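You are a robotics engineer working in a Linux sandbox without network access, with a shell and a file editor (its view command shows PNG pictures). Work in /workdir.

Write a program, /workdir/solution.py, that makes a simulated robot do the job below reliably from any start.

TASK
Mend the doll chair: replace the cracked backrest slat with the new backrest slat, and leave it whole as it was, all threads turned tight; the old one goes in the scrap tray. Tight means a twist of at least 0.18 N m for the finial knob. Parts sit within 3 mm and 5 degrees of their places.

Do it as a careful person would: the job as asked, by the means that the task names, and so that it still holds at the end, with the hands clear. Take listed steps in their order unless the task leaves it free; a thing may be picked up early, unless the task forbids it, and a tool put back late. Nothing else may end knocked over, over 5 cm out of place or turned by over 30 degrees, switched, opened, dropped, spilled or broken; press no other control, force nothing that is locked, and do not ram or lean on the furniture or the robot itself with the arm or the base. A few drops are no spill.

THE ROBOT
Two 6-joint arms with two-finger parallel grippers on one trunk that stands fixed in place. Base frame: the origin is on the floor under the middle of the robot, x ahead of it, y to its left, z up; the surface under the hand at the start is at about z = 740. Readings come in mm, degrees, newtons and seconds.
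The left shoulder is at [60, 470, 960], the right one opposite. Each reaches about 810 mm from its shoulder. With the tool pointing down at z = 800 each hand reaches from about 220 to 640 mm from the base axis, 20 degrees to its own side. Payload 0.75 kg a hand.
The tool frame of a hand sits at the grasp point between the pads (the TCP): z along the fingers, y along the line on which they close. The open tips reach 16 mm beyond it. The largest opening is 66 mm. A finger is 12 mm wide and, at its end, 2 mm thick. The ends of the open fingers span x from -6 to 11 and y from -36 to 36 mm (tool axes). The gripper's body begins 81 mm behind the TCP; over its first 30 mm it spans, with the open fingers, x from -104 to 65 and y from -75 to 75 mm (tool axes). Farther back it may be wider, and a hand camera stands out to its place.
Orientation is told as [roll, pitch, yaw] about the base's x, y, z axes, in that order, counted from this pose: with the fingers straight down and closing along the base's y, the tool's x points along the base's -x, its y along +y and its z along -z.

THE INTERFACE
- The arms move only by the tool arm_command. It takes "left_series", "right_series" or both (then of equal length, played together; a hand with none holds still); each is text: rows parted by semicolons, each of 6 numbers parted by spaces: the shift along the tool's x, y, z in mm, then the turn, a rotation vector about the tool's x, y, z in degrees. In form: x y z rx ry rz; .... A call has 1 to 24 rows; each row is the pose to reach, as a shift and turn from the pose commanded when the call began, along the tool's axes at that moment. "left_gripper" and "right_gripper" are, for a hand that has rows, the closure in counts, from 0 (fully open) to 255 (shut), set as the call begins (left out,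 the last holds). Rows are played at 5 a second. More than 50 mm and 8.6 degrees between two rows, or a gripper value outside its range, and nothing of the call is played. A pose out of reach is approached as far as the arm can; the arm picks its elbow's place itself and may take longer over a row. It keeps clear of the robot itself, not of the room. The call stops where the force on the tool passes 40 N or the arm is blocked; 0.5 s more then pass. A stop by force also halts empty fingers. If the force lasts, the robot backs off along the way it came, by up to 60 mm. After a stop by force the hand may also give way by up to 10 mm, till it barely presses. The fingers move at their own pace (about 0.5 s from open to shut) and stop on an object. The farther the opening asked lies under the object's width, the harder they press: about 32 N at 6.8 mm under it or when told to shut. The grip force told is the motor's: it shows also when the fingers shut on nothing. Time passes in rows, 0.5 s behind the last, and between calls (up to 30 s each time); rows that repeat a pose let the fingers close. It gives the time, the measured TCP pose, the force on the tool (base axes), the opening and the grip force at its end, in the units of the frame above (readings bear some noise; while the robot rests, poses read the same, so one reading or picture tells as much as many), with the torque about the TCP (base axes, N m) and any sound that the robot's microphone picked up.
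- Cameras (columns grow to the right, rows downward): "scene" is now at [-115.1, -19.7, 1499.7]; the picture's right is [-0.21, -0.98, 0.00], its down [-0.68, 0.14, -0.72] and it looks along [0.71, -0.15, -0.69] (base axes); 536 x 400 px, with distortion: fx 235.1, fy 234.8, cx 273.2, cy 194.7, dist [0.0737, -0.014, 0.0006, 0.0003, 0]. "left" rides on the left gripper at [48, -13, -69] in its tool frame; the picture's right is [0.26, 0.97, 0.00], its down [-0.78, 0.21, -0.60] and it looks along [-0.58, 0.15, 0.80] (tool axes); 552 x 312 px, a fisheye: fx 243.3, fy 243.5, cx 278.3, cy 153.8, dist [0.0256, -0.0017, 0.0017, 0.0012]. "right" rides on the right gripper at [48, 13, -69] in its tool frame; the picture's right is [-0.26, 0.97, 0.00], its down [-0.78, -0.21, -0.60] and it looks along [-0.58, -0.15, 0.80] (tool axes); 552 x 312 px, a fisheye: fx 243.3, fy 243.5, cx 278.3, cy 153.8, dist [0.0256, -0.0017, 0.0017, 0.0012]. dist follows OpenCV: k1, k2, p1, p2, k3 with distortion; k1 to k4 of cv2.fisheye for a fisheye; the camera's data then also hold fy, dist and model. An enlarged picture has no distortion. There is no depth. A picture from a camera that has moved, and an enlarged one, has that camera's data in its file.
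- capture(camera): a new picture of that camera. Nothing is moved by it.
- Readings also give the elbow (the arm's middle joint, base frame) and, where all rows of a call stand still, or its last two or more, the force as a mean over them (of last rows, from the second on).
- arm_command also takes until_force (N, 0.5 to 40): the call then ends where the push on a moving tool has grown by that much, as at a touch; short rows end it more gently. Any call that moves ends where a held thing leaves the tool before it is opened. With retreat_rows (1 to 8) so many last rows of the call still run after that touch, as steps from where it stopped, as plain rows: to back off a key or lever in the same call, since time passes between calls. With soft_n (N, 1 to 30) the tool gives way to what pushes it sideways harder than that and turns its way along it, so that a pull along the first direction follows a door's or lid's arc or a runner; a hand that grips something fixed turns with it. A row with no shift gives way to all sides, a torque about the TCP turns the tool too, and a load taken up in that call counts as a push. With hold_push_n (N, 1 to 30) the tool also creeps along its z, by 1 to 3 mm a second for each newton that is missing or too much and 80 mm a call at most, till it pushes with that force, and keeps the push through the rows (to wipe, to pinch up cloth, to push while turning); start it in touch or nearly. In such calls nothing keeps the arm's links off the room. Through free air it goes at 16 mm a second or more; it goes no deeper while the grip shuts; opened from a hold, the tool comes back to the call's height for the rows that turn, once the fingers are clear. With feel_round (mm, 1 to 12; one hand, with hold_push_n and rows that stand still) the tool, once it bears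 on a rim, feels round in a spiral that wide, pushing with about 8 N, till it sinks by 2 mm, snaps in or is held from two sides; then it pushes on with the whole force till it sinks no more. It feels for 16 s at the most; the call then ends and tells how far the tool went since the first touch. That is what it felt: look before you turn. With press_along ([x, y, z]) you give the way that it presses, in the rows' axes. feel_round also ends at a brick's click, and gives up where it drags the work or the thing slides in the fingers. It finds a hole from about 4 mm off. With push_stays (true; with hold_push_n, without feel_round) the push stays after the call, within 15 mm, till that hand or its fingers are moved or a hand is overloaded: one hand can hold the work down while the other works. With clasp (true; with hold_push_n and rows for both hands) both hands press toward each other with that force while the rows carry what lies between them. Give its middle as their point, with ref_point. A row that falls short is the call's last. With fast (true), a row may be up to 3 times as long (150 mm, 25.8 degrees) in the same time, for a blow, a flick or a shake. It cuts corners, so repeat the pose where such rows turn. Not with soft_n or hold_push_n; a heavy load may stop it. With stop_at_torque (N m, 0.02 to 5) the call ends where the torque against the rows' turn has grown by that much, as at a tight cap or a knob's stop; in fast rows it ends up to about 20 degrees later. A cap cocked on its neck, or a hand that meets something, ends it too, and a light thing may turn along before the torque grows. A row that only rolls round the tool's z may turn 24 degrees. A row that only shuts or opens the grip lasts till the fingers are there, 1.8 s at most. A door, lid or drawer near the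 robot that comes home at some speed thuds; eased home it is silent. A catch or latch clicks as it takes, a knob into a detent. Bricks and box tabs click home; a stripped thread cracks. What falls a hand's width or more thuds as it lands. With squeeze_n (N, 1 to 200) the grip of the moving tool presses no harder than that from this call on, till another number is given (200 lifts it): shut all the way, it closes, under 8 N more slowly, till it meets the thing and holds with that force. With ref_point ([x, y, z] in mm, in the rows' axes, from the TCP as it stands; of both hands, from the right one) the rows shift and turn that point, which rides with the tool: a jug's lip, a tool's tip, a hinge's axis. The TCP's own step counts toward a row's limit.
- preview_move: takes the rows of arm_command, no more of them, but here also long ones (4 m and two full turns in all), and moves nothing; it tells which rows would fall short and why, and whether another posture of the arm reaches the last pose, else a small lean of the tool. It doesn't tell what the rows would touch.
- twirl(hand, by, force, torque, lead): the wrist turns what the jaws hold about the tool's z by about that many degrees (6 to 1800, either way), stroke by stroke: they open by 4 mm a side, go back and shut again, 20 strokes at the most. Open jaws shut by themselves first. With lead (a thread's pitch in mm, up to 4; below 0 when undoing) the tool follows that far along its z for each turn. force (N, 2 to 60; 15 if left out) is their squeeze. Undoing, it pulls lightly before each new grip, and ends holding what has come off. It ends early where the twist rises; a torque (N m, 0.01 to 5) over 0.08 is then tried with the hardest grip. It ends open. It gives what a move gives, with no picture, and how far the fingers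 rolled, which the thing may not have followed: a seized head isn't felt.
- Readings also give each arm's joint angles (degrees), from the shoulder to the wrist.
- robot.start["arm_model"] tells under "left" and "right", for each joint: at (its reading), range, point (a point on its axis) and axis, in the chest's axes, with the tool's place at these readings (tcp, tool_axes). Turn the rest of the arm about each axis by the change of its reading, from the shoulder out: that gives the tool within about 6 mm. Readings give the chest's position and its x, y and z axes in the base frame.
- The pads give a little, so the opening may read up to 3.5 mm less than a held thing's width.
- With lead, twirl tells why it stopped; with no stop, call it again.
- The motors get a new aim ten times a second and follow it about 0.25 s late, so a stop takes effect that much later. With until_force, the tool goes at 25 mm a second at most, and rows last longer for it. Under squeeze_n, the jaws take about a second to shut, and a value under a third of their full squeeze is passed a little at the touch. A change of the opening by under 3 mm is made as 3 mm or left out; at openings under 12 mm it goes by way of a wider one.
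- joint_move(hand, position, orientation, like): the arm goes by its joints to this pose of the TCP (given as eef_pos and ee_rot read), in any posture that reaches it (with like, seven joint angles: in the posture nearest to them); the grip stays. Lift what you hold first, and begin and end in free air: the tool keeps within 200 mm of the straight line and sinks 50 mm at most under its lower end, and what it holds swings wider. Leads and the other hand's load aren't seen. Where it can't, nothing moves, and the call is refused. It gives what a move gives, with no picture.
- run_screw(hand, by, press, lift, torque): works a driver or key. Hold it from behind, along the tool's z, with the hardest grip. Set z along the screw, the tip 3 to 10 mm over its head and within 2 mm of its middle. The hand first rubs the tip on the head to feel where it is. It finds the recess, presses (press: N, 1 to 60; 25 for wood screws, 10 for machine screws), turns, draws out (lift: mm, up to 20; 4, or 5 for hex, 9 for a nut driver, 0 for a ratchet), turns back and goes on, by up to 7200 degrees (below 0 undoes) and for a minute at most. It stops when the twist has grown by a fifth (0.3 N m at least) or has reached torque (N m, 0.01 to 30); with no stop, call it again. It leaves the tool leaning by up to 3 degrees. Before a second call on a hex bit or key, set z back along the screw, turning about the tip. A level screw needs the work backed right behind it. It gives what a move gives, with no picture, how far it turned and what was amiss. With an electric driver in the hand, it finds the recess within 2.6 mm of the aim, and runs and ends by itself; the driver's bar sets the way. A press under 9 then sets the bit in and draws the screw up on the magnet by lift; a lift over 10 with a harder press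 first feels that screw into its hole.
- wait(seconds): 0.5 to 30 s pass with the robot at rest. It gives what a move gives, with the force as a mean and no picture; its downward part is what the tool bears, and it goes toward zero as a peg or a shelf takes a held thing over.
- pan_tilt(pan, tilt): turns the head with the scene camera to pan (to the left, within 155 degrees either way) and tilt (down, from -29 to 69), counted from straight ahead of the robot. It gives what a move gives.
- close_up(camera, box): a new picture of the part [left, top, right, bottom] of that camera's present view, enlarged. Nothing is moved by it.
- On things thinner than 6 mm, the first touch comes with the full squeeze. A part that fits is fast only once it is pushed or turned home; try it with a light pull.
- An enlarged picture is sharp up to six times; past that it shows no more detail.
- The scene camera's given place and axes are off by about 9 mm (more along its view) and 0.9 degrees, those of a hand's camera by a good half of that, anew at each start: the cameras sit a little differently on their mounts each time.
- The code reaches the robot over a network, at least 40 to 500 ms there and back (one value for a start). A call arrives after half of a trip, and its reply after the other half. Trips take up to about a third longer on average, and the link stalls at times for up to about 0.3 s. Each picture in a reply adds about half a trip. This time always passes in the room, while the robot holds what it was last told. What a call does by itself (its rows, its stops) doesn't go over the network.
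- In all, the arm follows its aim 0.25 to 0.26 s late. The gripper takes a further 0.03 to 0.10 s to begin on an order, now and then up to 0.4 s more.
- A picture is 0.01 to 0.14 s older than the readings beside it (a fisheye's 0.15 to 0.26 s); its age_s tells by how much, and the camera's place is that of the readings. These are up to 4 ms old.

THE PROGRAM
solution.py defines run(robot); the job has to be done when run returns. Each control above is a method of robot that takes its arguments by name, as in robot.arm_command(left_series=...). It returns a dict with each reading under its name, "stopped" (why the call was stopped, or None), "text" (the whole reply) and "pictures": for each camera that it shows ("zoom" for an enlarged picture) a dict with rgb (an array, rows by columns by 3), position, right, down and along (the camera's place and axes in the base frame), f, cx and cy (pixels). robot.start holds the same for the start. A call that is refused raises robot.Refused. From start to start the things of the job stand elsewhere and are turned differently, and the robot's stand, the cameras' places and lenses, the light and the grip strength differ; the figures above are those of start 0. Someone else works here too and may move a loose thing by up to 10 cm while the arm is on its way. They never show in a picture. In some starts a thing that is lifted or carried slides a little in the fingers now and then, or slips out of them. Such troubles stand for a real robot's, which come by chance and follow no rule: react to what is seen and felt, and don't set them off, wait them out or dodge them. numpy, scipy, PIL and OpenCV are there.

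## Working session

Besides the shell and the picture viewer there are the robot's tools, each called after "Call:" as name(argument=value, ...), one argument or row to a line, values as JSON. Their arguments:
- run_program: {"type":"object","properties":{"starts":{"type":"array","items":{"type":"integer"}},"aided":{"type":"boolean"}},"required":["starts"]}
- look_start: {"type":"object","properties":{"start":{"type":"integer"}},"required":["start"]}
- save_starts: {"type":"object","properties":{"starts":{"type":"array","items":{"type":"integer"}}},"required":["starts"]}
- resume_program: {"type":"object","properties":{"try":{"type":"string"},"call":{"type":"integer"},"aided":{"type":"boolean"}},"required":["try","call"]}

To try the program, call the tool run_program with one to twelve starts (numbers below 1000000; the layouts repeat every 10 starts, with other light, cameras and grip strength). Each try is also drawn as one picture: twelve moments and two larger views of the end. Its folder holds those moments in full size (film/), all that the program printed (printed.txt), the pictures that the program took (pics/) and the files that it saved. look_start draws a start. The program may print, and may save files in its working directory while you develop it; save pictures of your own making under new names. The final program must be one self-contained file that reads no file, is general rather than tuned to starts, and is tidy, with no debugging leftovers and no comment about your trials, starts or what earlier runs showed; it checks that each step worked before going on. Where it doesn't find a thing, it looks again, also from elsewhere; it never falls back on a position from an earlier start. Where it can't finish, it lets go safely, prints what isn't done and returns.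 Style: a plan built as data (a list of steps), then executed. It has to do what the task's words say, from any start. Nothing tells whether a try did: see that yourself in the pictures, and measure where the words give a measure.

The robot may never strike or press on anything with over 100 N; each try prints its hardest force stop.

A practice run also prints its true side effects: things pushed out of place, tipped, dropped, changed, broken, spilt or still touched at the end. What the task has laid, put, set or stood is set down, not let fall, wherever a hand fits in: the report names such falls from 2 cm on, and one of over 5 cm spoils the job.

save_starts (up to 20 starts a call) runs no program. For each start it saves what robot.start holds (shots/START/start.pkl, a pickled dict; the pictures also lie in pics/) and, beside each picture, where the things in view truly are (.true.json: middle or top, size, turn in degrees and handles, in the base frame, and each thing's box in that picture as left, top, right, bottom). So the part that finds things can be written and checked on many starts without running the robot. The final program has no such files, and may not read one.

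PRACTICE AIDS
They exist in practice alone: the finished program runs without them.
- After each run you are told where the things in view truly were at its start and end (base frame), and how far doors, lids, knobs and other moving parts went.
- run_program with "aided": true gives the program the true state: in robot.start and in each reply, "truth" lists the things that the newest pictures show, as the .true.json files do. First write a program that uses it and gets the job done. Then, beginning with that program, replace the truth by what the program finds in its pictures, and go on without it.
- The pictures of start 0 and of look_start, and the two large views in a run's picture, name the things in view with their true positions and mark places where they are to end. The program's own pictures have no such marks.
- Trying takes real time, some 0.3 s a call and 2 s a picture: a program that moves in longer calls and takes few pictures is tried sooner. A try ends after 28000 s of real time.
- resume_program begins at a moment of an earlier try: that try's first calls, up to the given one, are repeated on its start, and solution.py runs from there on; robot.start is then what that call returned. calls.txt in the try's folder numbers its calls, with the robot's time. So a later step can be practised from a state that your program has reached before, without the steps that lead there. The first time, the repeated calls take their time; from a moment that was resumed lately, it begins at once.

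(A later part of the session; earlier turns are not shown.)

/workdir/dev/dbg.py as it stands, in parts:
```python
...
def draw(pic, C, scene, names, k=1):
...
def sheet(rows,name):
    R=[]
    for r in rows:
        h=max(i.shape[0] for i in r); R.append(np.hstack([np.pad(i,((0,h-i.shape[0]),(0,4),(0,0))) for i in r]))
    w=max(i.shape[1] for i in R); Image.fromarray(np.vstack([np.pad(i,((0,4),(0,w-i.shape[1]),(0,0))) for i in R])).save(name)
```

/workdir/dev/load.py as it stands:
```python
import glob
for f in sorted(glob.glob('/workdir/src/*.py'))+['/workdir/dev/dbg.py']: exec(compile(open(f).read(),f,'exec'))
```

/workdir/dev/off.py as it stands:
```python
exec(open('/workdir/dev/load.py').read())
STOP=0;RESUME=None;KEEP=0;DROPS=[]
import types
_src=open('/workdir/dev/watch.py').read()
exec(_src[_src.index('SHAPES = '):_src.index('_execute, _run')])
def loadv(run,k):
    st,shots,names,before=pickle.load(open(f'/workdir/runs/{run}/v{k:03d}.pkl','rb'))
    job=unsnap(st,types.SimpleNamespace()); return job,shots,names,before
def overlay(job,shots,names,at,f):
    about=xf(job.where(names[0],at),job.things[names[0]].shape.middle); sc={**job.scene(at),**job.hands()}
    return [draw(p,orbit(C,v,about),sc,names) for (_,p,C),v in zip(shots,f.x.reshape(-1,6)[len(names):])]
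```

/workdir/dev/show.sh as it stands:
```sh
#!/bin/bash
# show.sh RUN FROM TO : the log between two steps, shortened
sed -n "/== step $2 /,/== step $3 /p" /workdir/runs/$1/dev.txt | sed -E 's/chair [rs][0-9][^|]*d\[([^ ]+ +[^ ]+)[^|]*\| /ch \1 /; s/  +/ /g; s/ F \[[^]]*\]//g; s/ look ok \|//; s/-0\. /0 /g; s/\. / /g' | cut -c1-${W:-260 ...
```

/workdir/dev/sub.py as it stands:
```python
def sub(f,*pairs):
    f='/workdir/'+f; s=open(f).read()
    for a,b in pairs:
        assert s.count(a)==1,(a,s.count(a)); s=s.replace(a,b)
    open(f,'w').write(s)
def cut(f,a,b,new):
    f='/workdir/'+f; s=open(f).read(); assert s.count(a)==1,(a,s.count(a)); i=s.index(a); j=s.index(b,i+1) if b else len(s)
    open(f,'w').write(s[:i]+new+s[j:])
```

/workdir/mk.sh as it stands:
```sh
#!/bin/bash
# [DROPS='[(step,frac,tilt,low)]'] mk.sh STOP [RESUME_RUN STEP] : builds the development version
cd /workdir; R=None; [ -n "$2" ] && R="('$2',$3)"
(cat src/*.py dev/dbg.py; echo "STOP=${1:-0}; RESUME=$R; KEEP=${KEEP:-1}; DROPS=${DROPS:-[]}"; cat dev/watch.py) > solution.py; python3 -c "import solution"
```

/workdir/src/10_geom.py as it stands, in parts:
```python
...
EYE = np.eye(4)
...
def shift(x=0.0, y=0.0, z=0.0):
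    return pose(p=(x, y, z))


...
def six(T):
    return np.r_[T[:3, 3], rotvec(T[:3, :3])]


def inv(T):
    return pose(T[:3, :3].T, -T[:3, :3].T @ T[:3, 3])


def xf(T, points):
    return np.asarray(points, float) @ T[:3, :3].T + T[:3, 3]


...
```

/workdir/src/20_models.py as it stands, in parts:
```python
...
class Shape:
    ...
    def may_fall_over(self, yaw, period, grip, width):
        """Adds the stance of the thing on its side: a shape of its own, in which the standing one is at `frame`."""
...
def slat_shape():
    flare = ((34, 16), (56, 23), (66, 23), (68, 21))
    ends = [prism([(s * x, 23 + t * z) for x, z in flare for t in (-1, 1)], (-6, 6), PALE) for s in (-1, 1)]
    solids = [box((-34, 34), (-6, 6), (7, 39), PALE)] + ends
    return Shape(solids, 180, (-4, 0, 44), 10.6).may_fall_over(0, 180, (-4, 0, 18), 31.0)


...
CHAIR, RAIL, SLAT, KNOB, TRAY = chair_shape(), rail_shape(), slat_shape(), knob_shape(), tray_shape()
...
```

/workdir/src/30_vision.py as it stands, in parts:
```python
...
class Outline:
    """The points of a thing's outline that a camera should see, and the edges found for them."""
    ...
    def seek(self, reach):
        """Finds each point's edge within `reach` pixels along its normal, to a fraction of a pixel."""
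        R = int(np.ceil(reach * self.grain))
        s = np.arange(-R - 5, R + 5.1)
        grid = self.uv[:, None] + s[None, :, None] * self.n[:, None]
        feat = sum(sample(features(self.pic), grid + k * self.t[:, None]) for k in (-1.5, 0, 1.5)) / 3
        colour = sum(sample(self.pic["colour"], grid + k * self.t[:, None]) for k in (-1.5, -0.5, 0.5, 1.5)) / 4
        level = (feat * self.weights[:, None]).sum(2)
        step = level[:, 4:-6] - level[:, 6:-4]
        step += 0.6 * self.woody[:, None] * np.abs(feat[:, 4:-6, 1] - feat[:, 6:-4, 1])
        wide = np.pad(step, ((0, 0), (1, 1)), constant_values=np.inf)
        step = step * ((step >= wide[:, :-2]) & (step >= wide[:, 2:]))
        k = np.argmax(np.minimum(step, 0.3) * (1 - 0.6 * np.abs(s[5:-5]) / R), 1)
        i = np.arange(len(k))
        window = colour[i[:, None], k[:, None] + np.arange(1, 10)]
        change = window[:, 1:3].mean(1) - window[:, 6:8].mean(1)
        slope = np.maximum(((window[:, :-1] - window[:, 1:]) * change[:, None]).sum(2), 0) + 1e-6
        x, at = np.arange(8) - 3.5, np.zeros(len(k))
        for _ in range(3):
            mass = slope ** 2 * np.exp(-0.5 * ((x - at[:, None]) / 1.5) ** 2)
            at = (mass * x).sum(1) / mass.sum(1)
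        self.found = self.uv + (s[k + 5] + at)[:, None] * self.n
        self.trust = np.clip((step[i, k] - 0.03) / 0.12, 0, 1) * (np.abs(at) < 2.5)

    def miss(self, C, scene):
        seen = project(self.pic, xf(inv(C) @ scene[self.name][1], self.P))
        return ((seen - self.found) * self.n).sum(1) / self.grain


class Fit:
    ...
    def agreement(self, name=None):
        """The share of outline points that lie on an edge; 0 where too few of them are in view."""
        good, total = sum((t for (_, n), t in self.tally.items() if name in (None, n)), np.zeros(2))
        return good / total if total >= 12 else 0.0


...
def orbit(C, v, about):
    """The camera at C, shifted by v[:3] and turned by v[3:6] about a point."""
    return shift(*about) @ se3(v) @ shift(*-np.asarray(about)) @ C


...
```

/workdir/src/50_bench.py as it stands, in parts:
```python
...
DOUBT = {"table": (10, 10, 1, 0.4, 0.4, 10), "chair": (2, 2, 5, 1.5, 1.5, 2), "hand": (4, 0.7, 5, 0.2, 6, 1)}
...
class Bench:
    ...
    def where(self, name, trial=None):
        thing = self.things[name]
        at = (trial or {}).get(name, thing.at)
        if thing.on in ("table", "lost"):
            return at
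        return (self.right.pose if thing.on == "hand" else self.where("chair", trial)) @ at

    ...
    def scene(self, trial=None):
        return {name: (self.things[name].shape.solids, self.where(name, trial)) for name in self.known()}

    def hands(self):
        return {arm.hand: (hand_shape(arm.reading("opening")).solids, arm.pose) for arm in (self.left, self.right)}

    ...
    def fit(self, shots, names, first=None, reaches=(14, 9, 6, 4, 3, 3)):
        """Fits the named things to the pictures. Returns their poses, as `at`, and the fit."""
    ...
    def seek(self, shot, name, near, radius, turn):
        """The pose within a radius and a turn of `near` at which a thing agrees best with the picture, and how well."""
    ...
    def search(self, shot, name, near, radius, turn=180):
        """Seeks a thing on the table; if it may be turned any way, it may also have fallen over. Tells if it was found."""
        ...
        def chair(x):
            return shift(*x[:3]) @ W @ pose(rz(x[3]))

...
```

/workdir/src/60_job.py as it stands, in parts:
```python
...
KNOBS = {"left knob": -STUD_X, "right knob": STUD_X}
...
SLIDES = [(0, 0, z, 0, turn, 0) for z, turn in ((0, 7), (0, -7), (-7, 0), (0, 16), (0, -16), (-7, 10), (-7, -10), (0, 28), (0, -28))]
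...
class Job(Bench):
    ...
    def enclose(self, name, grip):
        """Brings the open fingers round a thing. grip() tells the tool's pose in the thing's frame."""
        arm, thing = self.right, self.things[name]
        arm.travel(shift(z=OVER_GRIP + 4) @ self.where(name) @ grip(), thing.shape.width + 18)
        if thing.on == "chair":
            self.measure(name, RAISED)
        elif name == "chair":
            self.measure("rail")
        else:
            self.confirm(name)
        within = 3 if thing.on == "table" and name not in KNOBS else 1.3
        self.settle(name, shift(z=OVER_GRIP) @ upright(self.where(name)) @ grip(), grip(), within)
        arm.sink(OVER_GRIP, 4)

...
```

View /workdir/pics/s.png

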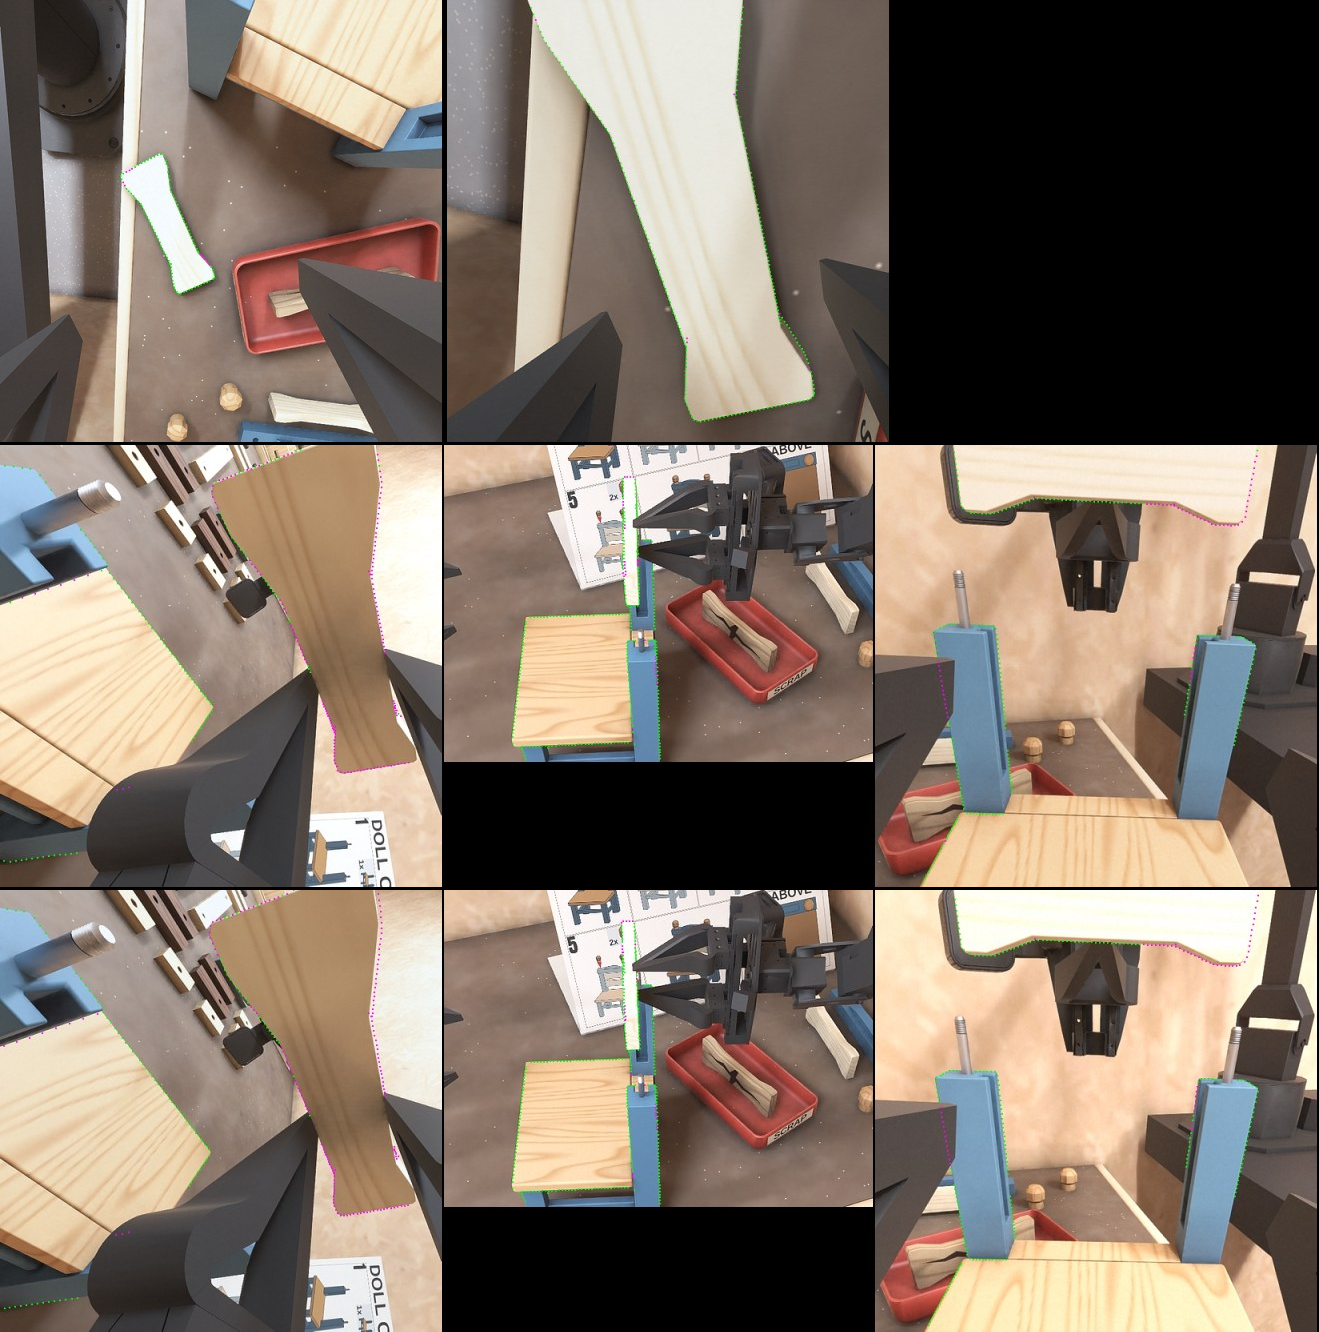

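```bash
cd /workdir; cat > dev/h3.py <<'E'
exec(open('/workdir/dev/off.py').read())
rows=[]
for k in (7,8):
  for cd,hd in (((0.3,0.1),(4,0.7,5,0.2,6,1)),((3,0.8),(4,0.7,5,0.2,6,1)),((3,0.8),(4,3,5,3,6,2)),((0.3,0.1),(4,3,5,3,6,2)),((0.3,0.1),(4,3,5,10,6,4))):
    job,shots,names,before=loadv('031_start26',k)
    job.camera_doubt['right']=cd; DOUBT['hand']=hd
    n=names[-1]; best=None
    for mv in [np.zeros(6)]+SLIDES[:3]:
        at,f=job.fit(shots,names,{n:before[n]@orbit(EYE,mv,job.things[n].shape.middle)})
        if best is None or f.agreement(n)>best[1].agreement(n): best=(at,f)
    at,f=best
    print(k,cd,hd,[(int(a),int(b)) for a,b in f.tally.values()],six(inv(before[n])@at[n]).round(1),six(inv(job.where('chair',at))@job.where(n,at)@job.things[n].shape.frame).round(1),f.x[12:18].round(1))
  rows.append(overlay(job,shots,names,at,f))
sheet(rows,'/workdir/pics/s.png')
E
python3 dev/h3.py
```

```text
7 (0.3, 0.1) (4, 0.7, 5, 0.2, 6, 1) [(62, 69), (28, 143), (165, 178), (69, 87), (128, 144), (44, 77)] [ 1.4  0.  -5.7 -0.3 -0.9 -0.6] [  1.9  -6.2 274.6   0.1  -0.2  -0.1] [-0. -0. -0. -0.  0.  0.]
7 (3, 0.8) (4, 0.7, 5, 0.2, 6, 1) [(63, 68), (30, 142), (165, 178), (71, 87), (128, 144), (50, 77)] [ 1.2  0.  -6.1 -0.2 -0.9 -0.6] [  1.8  -6.2 274.6   0.1  -0.3  -0.1] [-0.   0.   0.  -0.1  0.1  0.1]
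7 (3, 0.8) (4, 3, 5, 3, 6, 2) [(62, 68), (29, 143), (166, 178), (74, 87), (128, 144), (47, 77)] [ 1.2  0.  -5.  -1.6 -0.8 -0.6] [  1.9  -6.6 274.6  -1.1  -0.2  -0.1] [-0.2 -0.4 -0.1  0.1  0.1  0.1]
7 (0.3, 0.1) (4, 3, 5, 3, 6, 2) [(62, 69), (29, 143), (166, 178), (74, 87), (128, 144), (44, 77)] [ 1.4 -0.1 -5.6 -1.6 -0.8 -0.5] [  2.   -6.7 274.6  -1.2  -0.2  -0.1] [-0.  0. -0.  0.  0.  0.]
7 (0.3, 0.1) (4, 3, 5, 10, 6, 4) [(63, 69), (29, 143), (167, 178), (73, 87), (128, 144), (44, 77)] [ 1.4 -0.1 -5.5 -1.6 -0.8 -0.6] [  1.9  -6.7 274.6  -1.2  -0.2  -0.1] [-0. -0. -0.  0.  0.  0.]
8 (0.3, 0.1) (4, 0.7, 5, 0.2, 6, 1) [(62, 69), (25, 137), (167, 179), (74, 88), (129, 146), (44, 76)] [ 2.3 -0.2 -5.1 -0.1 -1.4 -0.6] [  2.4  -6.4 275.9   0.    0.    0.7] [ 0.  0. -0.  0. -0.  0.]
8 (3, 0.8) (4, 0.7, 5, 0.2, 6, 1) [(63, 67), (23, 140), (167, 179), (74, 88), (129, 145), (45, 76)] [ 2.  -0.1 -4.7 -0.1 -1.4 -0.6] [  2.2  -6.4 275.9   0.1  -0.    0.6] [ 0.  -0.3  0.1  0.1  0.   0.2]
8 (3, 0.8) (4, 3, 5, 3, 6, 2) [(63, 67), (23, 138), (166, 179), (72, 87), (129, 146), (45, 76)] [ 2.  -0.3 -4.5 -0.5 -1.5 -0.6] [  2.2  -6.5 275.9  -0.2   0.    0.6] [-0.  -0.2  0.2  0.1  0.   0.2]
8 (0.3, 0.1) (4, 3, 5, 3, 6, 2) [(63, 69), (24, 138), (169, 179), (73, 88), (129, 146), (44, 76)] [ 2.3 -0.3 -4.9 -0.4 -1.4 -0.6] [  2.4  -6.5 275.9  -0.2   0.    0.7] [-0. -0.  0.  0. -0.  0.]
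8 (0.3, 0.1) (4, 3, 5, 10, 6, 4) [(63, 69), (24, 138), (170, 179), (73, 88), (129, 146), (44, 76)] [ 2.3 -0.3 -4.9 -0.4 -1.4 -0.6] [  2.4  -6.5 275.9  -0.2   0.    0.7] [-0. -0.  0.  0. -0.  0.]
```

```bash
cd /workdir; cat > dev/h3.py <<'E'
exec(open('/workdir/dev/off.py').read())
job,shots,names,before=loadv('031_start26',7)
n=names[-1]
at,f=job.fit(shots,names,{n:before[n]@shift(z=-5)})
about=xf(job.where(names[0],at),job.things[names[0]].shape.middle); sc={**job.scene(at),**job.hands()}
ims=[draw(p,orbit(C,v,about),sc,names,2) for (_,p,C),v in zip(shots,f.x.reshape(-1,6)[len(names):])]
print([i.shape for i in ims])
sheet([[ims[0][:900,450:1100],ims[2][:500,100:1000]]],'/workdir/pics/s.png')
_,p,C=shots[0]; L=Outline(p,C,sc,n); L.seek(8); print(L.grain); print(np.c_[L.uv,L.miss(C,sc),L.trust,L.woody][::5].round(1))
E
python3 dev/h3.py
```

```text
[(1104, 1104, 3), (792, 1072, 3), (1104, 1104, 3)]
1.0
[[352.6 198.8  -2.5   1.    0. ]
 [365.9 231.5   3.    0.    1. ]
 [377.7 260.2  -0.1   0.    1. ]
 [402.5 321.   -6.1   1.    1. ]
 [410.4 340.3   0.5   0.    1. ]
 [417.5 357.7   7.6   0.    1. ]
 [467.1 182.6  -1.9   0.    1. ]
 [473.4 217.2  -2.5   0.    1. ]
 [478.8 247.6  -4.    0.    1. ]
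 [493.2 327.8  -6.5   1.    1. ]
 [499.2 337.1  -4.3   1.    1. ]
 [418.3 352.7  -1.4   0.    1. ]
 [430.3 408.9  -3.4   0.    1. ]
 [455.7 404.8   0.5   0.    1. ]
 [481.7 400.5   3.8   0.    1. ]
 [508.4 396.1  -2.8   0.    1. ]
 [417.8 397.   -1.7   0.    1. ]
 [472.2  85.6  -3.8   0.    1. ]
 [468.2 122.    1.5   0.    1. ]
 [464.7 154.4   7.8   0.    1. ]
 [337.8 178.1  -0.1   1.    0. ]
 [317.3 151.5   0.1   0.    0. ]
 [294.5 122.   -0.    1.    0. ]
 [288.1  38.1   7.    0.    1. ]
 [320.   26.   -3.8   1.    1. ]
 [353.1  13.5   1.2   0.5   1. ]
 [472.3  18.3   2.4   1.    1. ]
 [265.6  50.    0.9   0.1   0. ]
 [281.6 100.4  -0.    1.    0. ]]
```

View /workdir/pics/s.png

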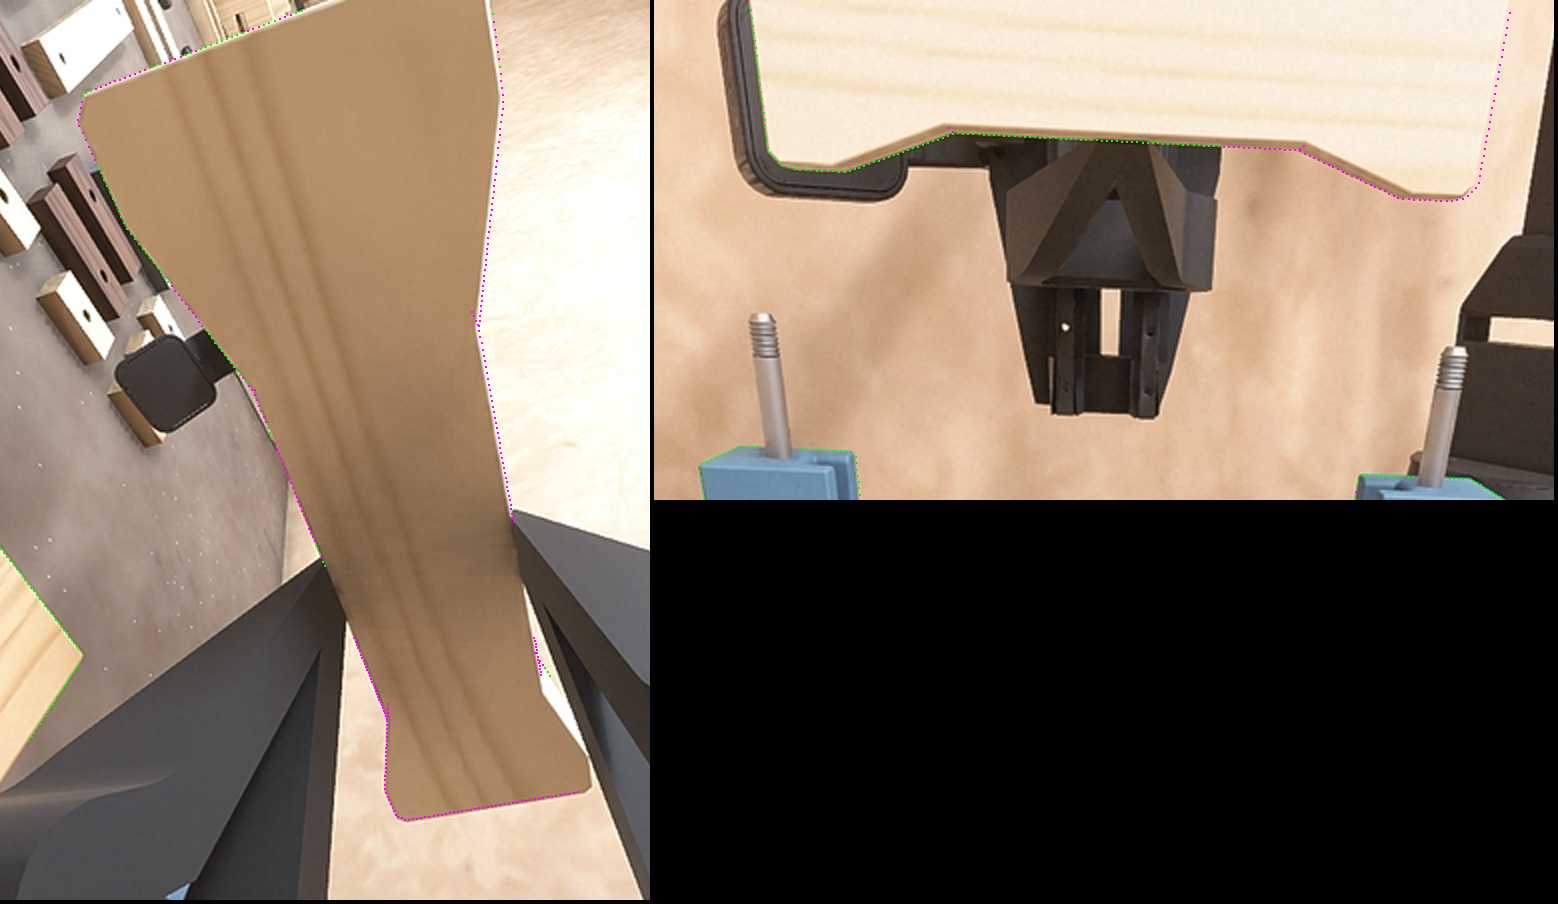

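```bash
cd /workdir; cat > dev/h4.py <<'E'
exec(open('/workdir/dev/off.py').read())
import re,sys
out={}
for run in ('031_start26','028_start26','028_start27','028_start24'):
  for l in open(f'/workdir/runs/{run}/dev.txt'):
    m=re.search(r'v(\d+) c\d+ t\d+ (look\S*) (ok|FAIL) \| chair.*\| (\S+ ?\S*) r\d',l)
    if not m: continue
    k=int(m.group(1)); job,shots,names,before=loadv(run,k); n=names[-1]
    if n=='rail' or job.things[n].on=='lost': continue
    at,f=job.fit(shots,names,before)
    out[run,k]=(n,m.group(3),f.agreement(n),six(inv(job.where('chair',at))@job.where(n,at)@job.things[n].shape.frame))
pickle.dump(out,open(sys.argv[1],'wb'))
E
time python3 dev/h4.py /tmp/a.pkl; python3 - <<'E'
exec(open('/workdir/dev/sub.py').read())
sub('src/30_vision.py',
('''        step += 0.6 * self.woody[:, None] * np.abs(feat[:, 4:-6, 1] - feat[:, 6:-4, 1])
''','''        shade = 0.6 * np.abs(feat[:, 4:-6, 1] - feat[:, 6:-4, 1])
        step = np.where(self.woody[:, None], np.maximum(step, 0) + shade, step)
'''))
E
python3 dev/h4.py /tmp/b.pkl; python3 - <<'E'
import pickle,numpy as np
np.set_printoptions(precision=1,suppress=True)
a,b=(pickle.load(open(f'/tmp/{x}.pkl','rb')) for x in 'ab')
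for k in a: print(k[0][:3],k[0][-2:],k[1],a[k][0],a[k][1],'%.2f %.2f'%(a[k][2],b[k][2]),b[k][3]-a[k][3])
E
```

```text
031 26 3 new slat FAIL 0.22 0.24 [-0.  -0.3  0.3 -0.4 -0.5 -0.1]
031 26 7 new slat FAIL 0.45 0.81 [-0.4 -0.  -0.  -0.   0.  -0.6]
031 26 8 new slat FAIL 0.47 0.80 [-0.3 -0.1  0.1 -0.1  0.  -0.5]
031 26 9 new slat FAIL 0.14 0.14 [ 0.  -0.  -0.1  0.  -0.1  0. ]
031 26 10 new slat FAIL 0.25 0.27 [ 0.2 -0.2 -0.  -0.2  0.7  0.1]
028 26 6 left knob ok 0.92 0.92 [0. 0. 0. 0. 0. 0.]
028 26 15 left knob ok 0.78 0.78 [0. 0. 0. 0. 0. 0.]
028 26 18 right knob ok 0.93 0.93 [0. 0. 0. 0. 0. 0.]
028 26 28 right knob ok 0.85 0.85 [0. 0. 0. 0. 0. 0.]
028 26 35 sound slat ok 0.88 0.88 [0. 0. 0. 0. 0. 0.]
028 26 36 sound slat ok 0.83 0.83 [-0.  0.  0. -0.  0. -0.]
028 26 39 cracked slat ok 0.75 0.75 [ 0. -0.  0. -0. -0. -0.]
028 26 40 cracked slat ok 0.62 0.75 [-0.5  0.4 -0.9 -0.2 -0.1 -0.1]
028 26 46 new slat ok 0.82 0.82 [-0.  0.  0. -0.  0.  0.]
028 26 47 new slat ok 0.82 0.82 [-0.   0.1  0.   0.   0.  -0. ]
028 26 48 new slat ok 0.85 0.85 [ 0. -0. -0. -0. -0. -0.]
028 26 49 new slat ok 0.96 0.96 [ 0. -0.  0.  0. -0. -0.]
028 26 52 sound slat ok 0.78 0.78 [-0.1  0.1  0.   0.1  0.  -0. ]
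028 26 53 sound slat ok 0.73 0.75 [-0.  -0.1 -0.  -0.   0.  -0.1]
028 26 54 sound slat ok 0.83 0.84 [-0. -0. -0. -0. -0. -0.]
028 26 55 sound slat ok 0.96 0.96 [ 0. -0.  0. -0. -0. -0.]
028 26 64 right knob ok 0.89 0.90 [-0.  0. -0.  0. -0. -0.]
028 26 65 right knob ok 0.90 0.91 [-0. -0. -0.  0.  0. -0.]
028 26 66 right knob ok 0.89 0.91 [-0.  -0.  -0.   0.   0.  -0.3]
028 26 68 right knob ok 0.88 0.88 [-0. -0.  0.  0.  0.  0.]
028 26 69 right knob ok 0.95 0.95 [0. 0. 0. 0. 0. 0.]
028 26 77 right knob ok 0.87 0.87 [-0.  0.  0. -0. -0.  0.]
028 26 80 left knob ok 0.82 0.85 [-0.   0.1 -0.   0.   0.2  0.9]
028 26 81 left knob ok 0.77 0.78 [-0.   0.1 -0.  -0.  -0.  -0. ]
028 26 82 left knob ok 0.81 0.83 [ 0. -0.  0. -0. -0. -0.]
028 26 84 left knob ok 0.82 0.85 [ 0.  -0.   0.   0.1  0.   0.1]
028 26 85 left knob ok 0.91 0.92 [-0.  0. -0.  0. -0. -0.]
028 26 94 left knob ok 0.84 0.85 [ 0. -0.  0.  0. -0.  0.]
028 27 6 left knob ok 0.78 0.78 [0. 0. 0. 0. 0. 0.]
028 27 15 left knob ok 0.73 0.73 [0. 0. 0. 0. 0. 0.]
028 27 18 right knob ok 0.87 0.87 [0. 0. 0. 0. 0. 0.]
028 27 28 right knob ok 0.88 0.88 [0. 0. 0. 0. 0. 0.]
028 27 35 sound slat ok 0.92 0.91 [ 0.   0.1 -0.   0.2  0.   0. ]
028 27 36 sound slat ok 0.82 0.82 [-0.  0.  0. -0. -0. -0.]
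028 27 39 cracked slat ok 0.80 0.81 [ 0.  -0.1  0.  -0.2 -0.  -0. ]
028 27 40 cracked slat ok 0.69 0.71 [-0.1  1.1  0.  -0.2 -0.   0.1]
028 27 46 new slat ok 0.87 0.87 [-0. -0. -0.  0.  0. -0.]
028 27 47 new slat ok 0.86 0.92 [ 0.1  0.1 -0.2  0.  -0.2 -0.1]
028 27 48 new slat ok 0.85 0.86 [-0. -0. -0. -0. -0. -0.]
028 27 49 new slat ok 0.93 0.93 [0. 0. 0. 0. 0. 0.]
028 27 52 sound slat ok 0.79 0.79 [-0.  0.  0. -0.  0. -0.]
028 27 53 sound slat ok 0.81 0.82 [-0.  0. -0.  0.  0. -0.]
028 27 54 sound slat ok 0.75 0.75 [ 0. -0. -0. -0. -0.  0.]
028 27 55 sound slat ok 0.90 0.90 [-0.  0. -0. -0.  0.  0.]
028 27 64 right knob ok 0.89 0.90 [-0.  0. -0. -0. -0. -0.]
028 27 65 right knob ok 0.87 0.87 [0. 0. 0. 0. 0. 0.]
028 27 66 right knob ok 0.88 0.88 [0. 0. 0. 0. 0. 0.]
028 27 68 right knob FAIL 0.86 0.86 [ 0. -0.  0. -0.  0.  0.]
028 27 69 right knob ok 0.85 0.85 [ 0.  0. -0.  0.  0.  0.]
028 27 70 right knob ok 0.84 0.84 [ 0. -0. -0.  0. -0. -0.]
028 27 71 right knob ok 0.87 0.87 [0. 0. 0. 0. 0. 0.]
028 27 79 right knob ok 0.84 0.84 [ 0.  0. -0. -0. -0. -0.]
028 27 82 left knob ok 0.81 0.81 [-0. -0.  0.  0. -0. -0.]
028 27 83 left knob ok 0.90 0.90 [-0. -0.  0.  0.  0. -0.]
028 27 84 left knob ok 0.87 0.87 [ 0.  0. -0.  0. -0. -0.]
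028 27 86 left knob ok 0.77 0.77 [-0. -0.  0. -0. -0. -0.]
028 27 87 left knob ok 0.79 0.80 [ 0.  0. -0. -0. -0. -0.]
028 27 95 left knob ok 0.70 0.70 [ 0.  0. -0. -0. -0.  0.]
028 24 6 left knob ok 0.87 0.87 [0. 0. 0. 0. 0. 0.]
028 24 15 left knob ok 0.75 0.75 [0. 0. 0. 0. 0. 0.]
028 24 18 right knob ok 0.90 0.90 [0. 0. 0. 0. 0. 0.]
028 24 28 right knob ok 0.87 0.87 [0. 0. 0. 0. 0. 0.]
028 24 35 sound slat ok 0.86 0.86 [-0.  0. -0.  0. -0. -0.]
028 24 36 sound slat ok 0.75 0.75 [ 0. -0. -0.  0.  0. -0.]
028 24 39 sound slat ok 0.49 0.49 [-0.1 -0.  -0.  -0.   0.   0. ]
028 24 40 sound slat FAIL 0.26 0.25 [ 0.  -0.  -0.2 -0.  -0.1  0. ]
028 24 41 sound slat ok 0.42 0.36 [ 0.2 -0.2  0.5  0.2 -0.1 -0.9]
028 24 42 sound slat FAIL 0.39 0.39 [ 0.2  0.   0.   0.1 -0.  -0. ]
028 24 43 sound slat ok 0.48 0.56 [-1.3  0.1 -5.   0.1 -0.7  0.3]
028 24 44 sound slat FAIL 0.33 0.32 [ 0.7 -0.  -0.4 -0.1 -0.4  0. ]
028 24 45 sound slat ok 0.57 0.58 [ 0.1  0.  -0.2  0.  -0.   0.1]
real	0m23.082s
user	0m22.693s
sys	0m0.435s
```

```bash
cd /workdir; python3 - <<'E'
exec(open('dev/sub.py').read())
sub('src/20_models.py',('may_fall_over(0, 180, (-4, 0, 18), 31.0)','may_fall_over(0, 180, (-4, 0, 14), 31.0)'))
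sub('src/60_job.py',('''within = 3 if thing.on == "table" and name not in KNOBS else 1.3''','''within = 3 if thing.on == "table" and thing.shape in (CHAIR, RAIL, SLAT) else 1.3'''))
E
DROPS='[(12,0.25,-40,170),(14,0.15,60,215),(15,0.2,60,215)]' ./mk.sh 16 028_start26 11
```

```text
(no output)
```

Call:
resume_program(
  try="028_start26",
  call=225,
  aided=true,
)

```text
start 26: the program ran to its end; ended at 1126 s after 315 calls; force stops 0; side effects: none; picture: runs/032_start26/film.png
truly, at the start (base frame, mm): doll chair middle [360.0, -76.0, 864.0], turned -98.0 degrees; backrest slat middle [296.0, -308.0, 763.0], turned -70.0 degrees; backrest slat middle [423.0, -85.0, 937.0], turned -98.0 degrees; crest rail middle [423.0, -85.0, 977.0], turned -98.0 degrees; finial knob middle [434.0, -11.0, 998.0], turned -98.0 degrees; finial knob middle [413.0, -159.0, 998.0], turned -98.0 degrees; cracked backrest slat middle [423.0, -85.0, 891.0], turned -98.0 degrees; doll scrap top [481.0, -325.0, 744.0], turned -71.0 degrees; long spacer middle [346.0, 444.0, 750.0], turned 1.0 degrees; long spacer middle [348.0, 373.0, 750.0], turned -180.0 degrees
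truly, at the end (base frame, mm): doll chair middle [412.0, -105.0, 864.0], turned 164.0 degrees; backrest slat middle [393.0, -166.0, 891.0], turned -16.0 degrees; backrest slat middle [394.0, -166.0, 937.0], turned 164.0 degrees; crest rail middle [394.0, -166.0, 977.0], turned 164.0 degrees; finial knob middle [333.0, -536.0, 757.0], turned 153.0 degrees; finial knob middle [322.0, -145.0, 998.0], turned 167.0 degrees; cracked backrest slat middle [483.0, -323.0, 767.0], turned -161.0 degrees; doll scrap top [481.0, -325.0, 744.0], turned -71.0 degrees; short spacer middle [414.0, 301.0, 750.0], turned 2.0 degrees; short spacer middle [506.0, 302.0, 750.0], turned -1.0 degrees; short spacer middle [322.0, 302.0, 750.0], turned 0.0 degrees; short spacer middle [596.0, 301.0, 750.0], turned -2.0 degrees; scrap tray middle [481.0, -325.0, 755.0], turned -71.0 degrees; long spacer middle [484.0, 372.0, 750.0], turned -1.0 degrees; long spacer middle [348.0, 373.0, 750.0], turned -180.0 degrees; short spacer middle [596.0, 372.0, 750.0], turned 1.0 degrees
steps 16
```

```bash
cd /workdir; dev/show.sh 032_start26 0 99; sed -E 's/chair [rs][0-9][^|]*d\[([^ ]+ +[^ ]+)[^|]*\| /ch \1 /; s/  +/ /g' runs/032_start26/dev.txt | cut -c1-220
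```

```text
 v001 c227 t482 search15 ok | new slat r75/76 d[1.2 0.2 0.6 -0. 0.1 -0.2]
 v002 c230 t486 look ok | new slat r160/185 d[-0.1 1.6 -0.4 0.2 -0. -0. ]
 settle 1 [-0.6 1.7 0.5 0.5 0.1 -0.1]; sink [-0.5 2.7 1.2 0.4 -0.2 -0.3] F [0.3, 0.2, 1.6]
 [call 237 t 504.9 heard: thud ]
 DEV DROP ['new slat'] at [ 313. -257. 890.]
could not fit the new slat: dev drop
 sight left 0.84
 v003 c251 t534 look FAIL | ch -0.5 -0. new slat r36/86,s1/26,l11/77 d[0.5 2.4 -2.1 0.9 0.6 -0.1] rel[0.5 2.4 125.9 0.9 0.6 -0.1]
 v004 c253 t540 search15 FAIL | new slat r21/75 d[-7.3 -23.8 -0. -0. -0. -16.5]
 v005 c253 t540 search140L ok | new slat r84/84 d[-4.7 -17.1 0.4 -0.2 0.2 -16.7]
 v006 c256 t546 lookL ok | new slat r180/186 d[-0. -0.8 -1. -0.3 0.5 -0.1]
 settle 2 [ 0.5 -0.8 0.2 -0.2 0.2 0.2]; sink [ 0. 0.3 3.7 0. 0.2 -0.2] F [-2.7, -3.5, 13.9]
 sight right 0.95
 v007 c267 t570 lookL ok | ch -0.6 -0.2 new slat r130/153,s60/82,l55/71 d[0.7 0.2 0.1 -0.2 -0.2 -0.1] rel[2.1 -0.9 274.6 -0. -0.3 -0.7]
 settle 3 [-0.3 -0.4 -0.4 -0.1 -0.4 -0.1]; sink [-0.8 0.7 0. 0.1 -0.2 0.1] F [0.8, -1.3, 1.2]
 v008 c274 t582 lookL ok | ch -0.4 0.1 new slat r117/150,s70/82,l106/148 d[0.2 0. 0.1 -0.1 0. -0. ] rel[1.4 -0.5 224.9 -0.3 -0.1 0.4]
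 sink [ 0.1 0.8 7. 0.7 -1.5 -0.2] F [-1.6, -3.7, 6.0]
 v009 c278 t586 lookL ok | ch -0.4 -0.5 new slat r73/137,s70/82,l109/136 d[0.4 0.2 0.4 -0. 0. -0.3] rel[1. -0.4 218.5 -1.1 0.7 -0. ]
 sink [-0.5 -0.3 2.3 0.4 -0.3 -0.4] F [-2.3, -2.9, 4.8]
 v010 c288 t610 look ok | ch 1.7 0.3 new slat r85/92,s28/29,l72/79 d[0.4 -0.1 -0.1 0.3 0.2 0.2] rel[0.4 -0.1 127.9 0.3 0.2 0.2]

== step 12 call 288 t 610 real 139 done: fit the new slat
 v011 c290 t616 search15 ok | sound slat r71/71 d[1.8 -0.9 0. -0.3 0.1 0.1]
 v012 c293 t621 look ok | sound slat r181/195 d[-2.1 0.8 0.8 0.2 0.4 -0.1]
 settle 2 [-0.4 -0.1 -0.8 -0. -0. 0.2]; sink [ 0.1 1.7 -0.4 0.2 0.5 -0.2] F [0.0, -0.3, 1.5]
 v013 c302 t639 look ok | ch 0.1 -0. sound slat r67/78,s44/51,l44/71 d[2.2 -0.1 1.3 -0.1 -0. 0. ] rel[4.6 -0.5 279.5 0.2 0.4 0.4]
 settle 3 [ 0.1 -0.4 -0.6 0.1 0. 0.1]; sink [-0.6 0.8 0.3 0. 0.2 -0.2] F [0.4, 0.6, 1.1]
 v014 c309 t651 look ok | ch -0.3 -0.6 sound slat r68/80,s21/52,l106/140 d[-1.3 0.2 -1.3 0. 0.2 -0.1] rel[0.1 0.1 224. 0.2 -0.3 -0.5]
 sink [-1. 1. 0.7 -0.1 0.3 -0.1] F [-0.3, -1.0, 0.0]
 v015 c313 t657 look ok | ch 0.5 -0. sound slat r65/71,s35/47,l87/128 d[0.3 0.1 -0. -0. -0.1 0.1] rel[0.5 0.2 211.5 0.3 -0.4 -0.2]
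 sink [-0.5 0.7 3.4 0.1 0.1 -0. ] F [-0.3, -0.5, 9.5]
 v016 c319 t666 look ok | ch 0.1 0.8 sound slat r93/101,s48/64,l86/87 d[-0.1 -1.7 0.3 -1.9 0. 0. ] rel[-0.1 -1.7 174.3 -1.9 0. 0. ]

== step 13 call 319 t 666 real 197 done: put the sound slat back
 v017 c321 t671 search15 ok | rail r80/80 d[-2.6 0.7 2.4 0. 0.2 -0.1]
 v018 c324 t676 look ok | rail r196/197 d[0.2 1.1 0.9 0. 0.4 -0.1]
 settle 2 [-0.3 0.8 -0.4 0.1 -0.1 -0.1]; sink [ 0.2 2.3 -0.3 0.3 -0.2 -0.3] F [-0.3, -0.3, 2.0]
 DEV DROP ['rail'] at [ 499. -467. 845.]
could not put the rail back: dev drop
 sight left 0.86
 v019 c346 t727 look FAIL | ch 0.1 0.2 rail r66/185,s36/78,l4/142 d[0.6 0.2 -7.2 0.5 0.2 0.4] rel[0.6 0.2 213.8 0.5 0.2 0.4]
 v020 c348 t733 search15 ok | rail r77/77 d[0.8 22.9 1.1 0.5 0.3 -0.7]
 v021 c351 t738 look ok | rail r196/196 d[1.1 0.2 1.5 0.1 0.3 -0. ]
 settle 2 [-0. -0.1 0.5 -0. -0.1 0.2]; sink [ 0.2 1. 1.9 0. -0.2 -0.1] F [0.5, -0.4, 2.4]
 v022 c362 t760 look ok | ch -0.4 0.4 rail r166/169,s42/46,l157/165 d[-0.7 0.1 -12.1 0. 0.2 -0.1] rel[1.6 -1. 258.1 0.8 1. 0.3]
 settle 3 [-0.5 0.3 0.2 -0.1 -0.2 0.1]; sink [-1.4 0.8 -0.5 -0.1 0. 0.1] F [1.6, -0.2, 1.6]
 v023 c369 t771 look ok | ch 0. 0.1 rail r164/167,s45/48,l159/166 d[0.1 0.1 -0.1 0.1 0. 0. ] rel[1.6 -0.1 252.1 0.1 -0.2 0. ]
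 settle 5 [-0.3 0.2 -1. 0.1 -0.1 -0.1]; sink [-0.6 0.7 0.4 0.1 0.1 -0.2] F [-0.7, -0.6, -1.1]
 v024 c379 t789 look ok | ch 0.5 -0.4 rail r153/166,s47/48,l157/166 d[1.4 0.1 -0.2 0.1 -0. 0. ] rel[1.1 -0.3 252. 0.1 -0.5 -0.1]
 sink [ 0.2 0.4 -0.5 -0.1 0.2 -0.4] F [0.8, 0.7, 1.0]
 v025 c383 t793 look ok | ch -0.6 0.5 rail r165/165,s44/44,l156/164 d[-0.6 -0. 0.5 -0. -1.8 0. ] rel[0.8 -0.5 239.7 0.2 -2.3 -0.3]
 sink [ 0.4 0.6 1.6 0.1 -0.2 -0.4] F [1.0, -0.9, 6.1]
 v026 c389 t801 look ok | ch -0. 0.2 rail r181/187,s71/80,l135/145 d[0.1 -0.8 0.4 -0.2 0. -0.1] rel[0.1 -0.8 221.4 -0.2 0. -0.1]

== step 14 call 389 t 801 real 344 done: put the rail back
 v027 c391 t806 search15 ok | right knob r27/33 d[6.5 -6.1 -0.9 -0.1 -0. -8.9]
 v028 c394 t811 look ok | right knob r64/75 d[0.3 0.6 1. -0. 0.1 -0.1]
 settle 2 [ 0. -0.2 0.4 -0.1 0.2 0.2]; sink [ 0.1 0.9 0.4 0.2 0.2 -0.2] F [-0.1, 0.2, 2.4]
 DEV DROP ['right knob'] at [ 373. -393. 845.]
could not put the right knob back: dev drop
 sight left 0.9
 v029 c416 t861 look FAIL | ch -0.6 -0. right knob r4/58,s0/32,l6/46 d[-3.1 0.4 12.2 0.7 0.8 4.1] rel[71.9 0.4 253.2 0.7 0.8 4.1]
 v030 c418 t867 search15 FAIL | right knob r1/30 d[-13.4 14.7 -0. 0. 0. -15. ]
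 v031 c418 t867 search140 FAIL | right knob r17/19 d[111.7 80.4 0.1 -0. 0.1 5.1]
 v032 c420 t871 search380L FAIL | right knob s3/6 d[109.7 79. -0.1 0. 0. -56.2]
 v033 c422 t876 search260L ok | right knob r19/19 d[-44.3 211.6 0.3 -0. -0. -5.6]
 v034 c424 t881 search15L ok | right knob r30/31 d[1.3 -1.3 1. -0. -0.1 -1.5]
 v035 c427 t886 lookL ok | right knob r59/77 d[0.4 1. 1.9 0. -0. 0.4]
 settle 2 [-0.8 0.2 -1.1 0.2 0.6 -0.1]; sink [ 0.5 0.4 0.7 0.2 0.2 -0.2] F [1.1, -0.3, 1.3]
 [call 433 t 901.3 STOP stopped in row 7 (right hand): the held thing left the tool; the commanded pose is now the measured one heard: thud | stopped in row 7 (right hand): the held thing left the tool; the commanded pos
could not put the right knob back: the right arm was stopped: stopped in row 7 (right hand): the held thing left the tool; the commanded pose is now the measured one
 sight left 0.9
 v036 c445 t923 look FAIL | ch -0.2 0.4 right knob r7/71,s3/34,l6/45 d[-1.9 3.2 12.2 0.6 0.3 2.3] rel[73.1 3.2 253.2 0.6 0.3 2.3]
 search15 False no guesses
 v037 c447 t930 search140L ok | right knob r29/31 d[50.1 -1.4 1.2 0.1 0. 180. ]
 v038 c451 t941 lookL ok | right knob r55/78 d[0.1 -1.5 1.5 -0.1 -0. 0.2]
 settle 5 [ 0.1 2.9 -1.9 -0. 0.2 0.5]; sink [ 2.1 2.2 4.7 -0.3 -0.3 -0.1] F [-0.8, 3.8, 3.6]
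 sight right 0.94
 v039 c466 t975 lookL ok | ch -0. -0. right knob r28/60,s21/22,l28/40 d[-0.1 0.2 0.4 0. -0.1 -0.6] rel[78. -2.8 268.5 0.5 0.5 0.7]
 settle 3 [ 0.6 -0.1 -0.7 -0.2 -0.1 0.1]; sink [-0.3 -0.2 -0.4 -0.3 -0. 0.1] F [0.4, 0.3, 1.1]
 v040 c473 t989 lookL ok | ch -0.1 0.2 right knob r27/60,s22/25,l29/39 d[-0.4 0. -0.3 0. 0.4 -0.3] rel[75.3 0.3 252.1 0.8 -0.2 0.1]
 sink [-0.6 0.5 2.6 0.4 -0.2 0.4] F [-0.6, -2.1, 5.1]
 v041 c477 t994 lookL ok | ch 0.6 -0.7 right knob r34/59,s22/22,l30/38 d[-0.1 -0. -0.1 -0. 0.4 0.2] rel[75.1 0. 247.5 0.5 0.1 0.7]
 v042 c485 t1013 look ok | ch -0.4 0.2 right knob r66/70,s28/30,l39/44 d[0.2 -0. 0.4 -0.2 -0.4 0.5] rel[75.2 -0. 247.4 -0.2 -0.4 0.5]

== step 15 call 485 t 1013 real 612 done: put the right knob back
 v043 c491 t1025 look ok | ch -0.4 0.1 right knob r61/65,s29/30 d[0.3 0.1 0.2 0. -0. -0.2] rel[75.5 0. 247.7 -0.2 -0.4 0.3]
 settle 2 [-0.5 -0. -0.5 -0.1 0.1 -0. ]; sink [-0.3 -0. -0.1 -0.1 0.2 -0.1] F [-0.5, -0.5, 2.0]
 v044 c497 t1038 look ok | right knob r70/73 d[0.5 0.5 0.6 -0.1 -0.3 0.4] ecc[0.4 -0.6 5.8]
 r315:T0.02,o24.8 v045 c500 t1047 look ok | right knob r70/73 d[0.4 -0.1 0.5 -0.1 -0.2 1.1] ecc[0.4 0. 6. ]
 r315:T0.06,o24.8 v046 c503 t1056 look ok | right knob r70/72 d[-0.2 -0.1 0.7 -0.1 -0.2 1.9] ecc[-0.2 0.1 6.1]
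 r315:T0.03,o24.8 v047 c506 t1065 look ok | right knob r70/72 d[-0.1 -0.1 0.5 -0.2 -0.1 2.8] ecc[-0.1 0. 6.7]
 r315:T0.07,o24.8 v048 c509 t1074 look ok | right knob r70/72 d[-0.2 -0.3 0.6 -0.2 -0.1 2.8] ecc[-0.1 0.3 7.3]
 r315:T0.05,o24.8 v049 c512 t1084 look ok | right knob r69/71 d[0.5 0. 0.5 -0.2 -0.1 3.1] ecc[0.5 -0.1 8. ]
 r315:T0.05,o24.8 v050 c515 t1093 look ok | right knob r69/71 d[0.1 0.3 0.8 -0.2 -0.2 3.3] ecc[0.1 -0.4 8.8]
 r180:T0.09,o24.8 v051 c518 t1099 look ok | right knob r69/71 d[0.5 0.1 0.6 -0.2 -0.1 3.2] ecc[0.5 -0.3 9.5]
 r3:T0.06 r3:T0.03 r15:T0.05 r15:T0.02 r15:T0.05 r15:T0.07 r15:T0.09 r15:T0.16 r3:T0.23 r3:T0.27 r3:T0.25 r3:T0.28 r3:T0.31 r2:T0.34 sight left 0.9
 v052 c540 t1125 look ok | ch -0.3 2.6 right knob r40/48,s22/22,l31/36 d[0.1 0. 0.2 0.2 -0.2 1.8] rel[75. 0.1 241.2 0.3 0. 115.5]

== step 16 call 540 t 1125 real 837 
```

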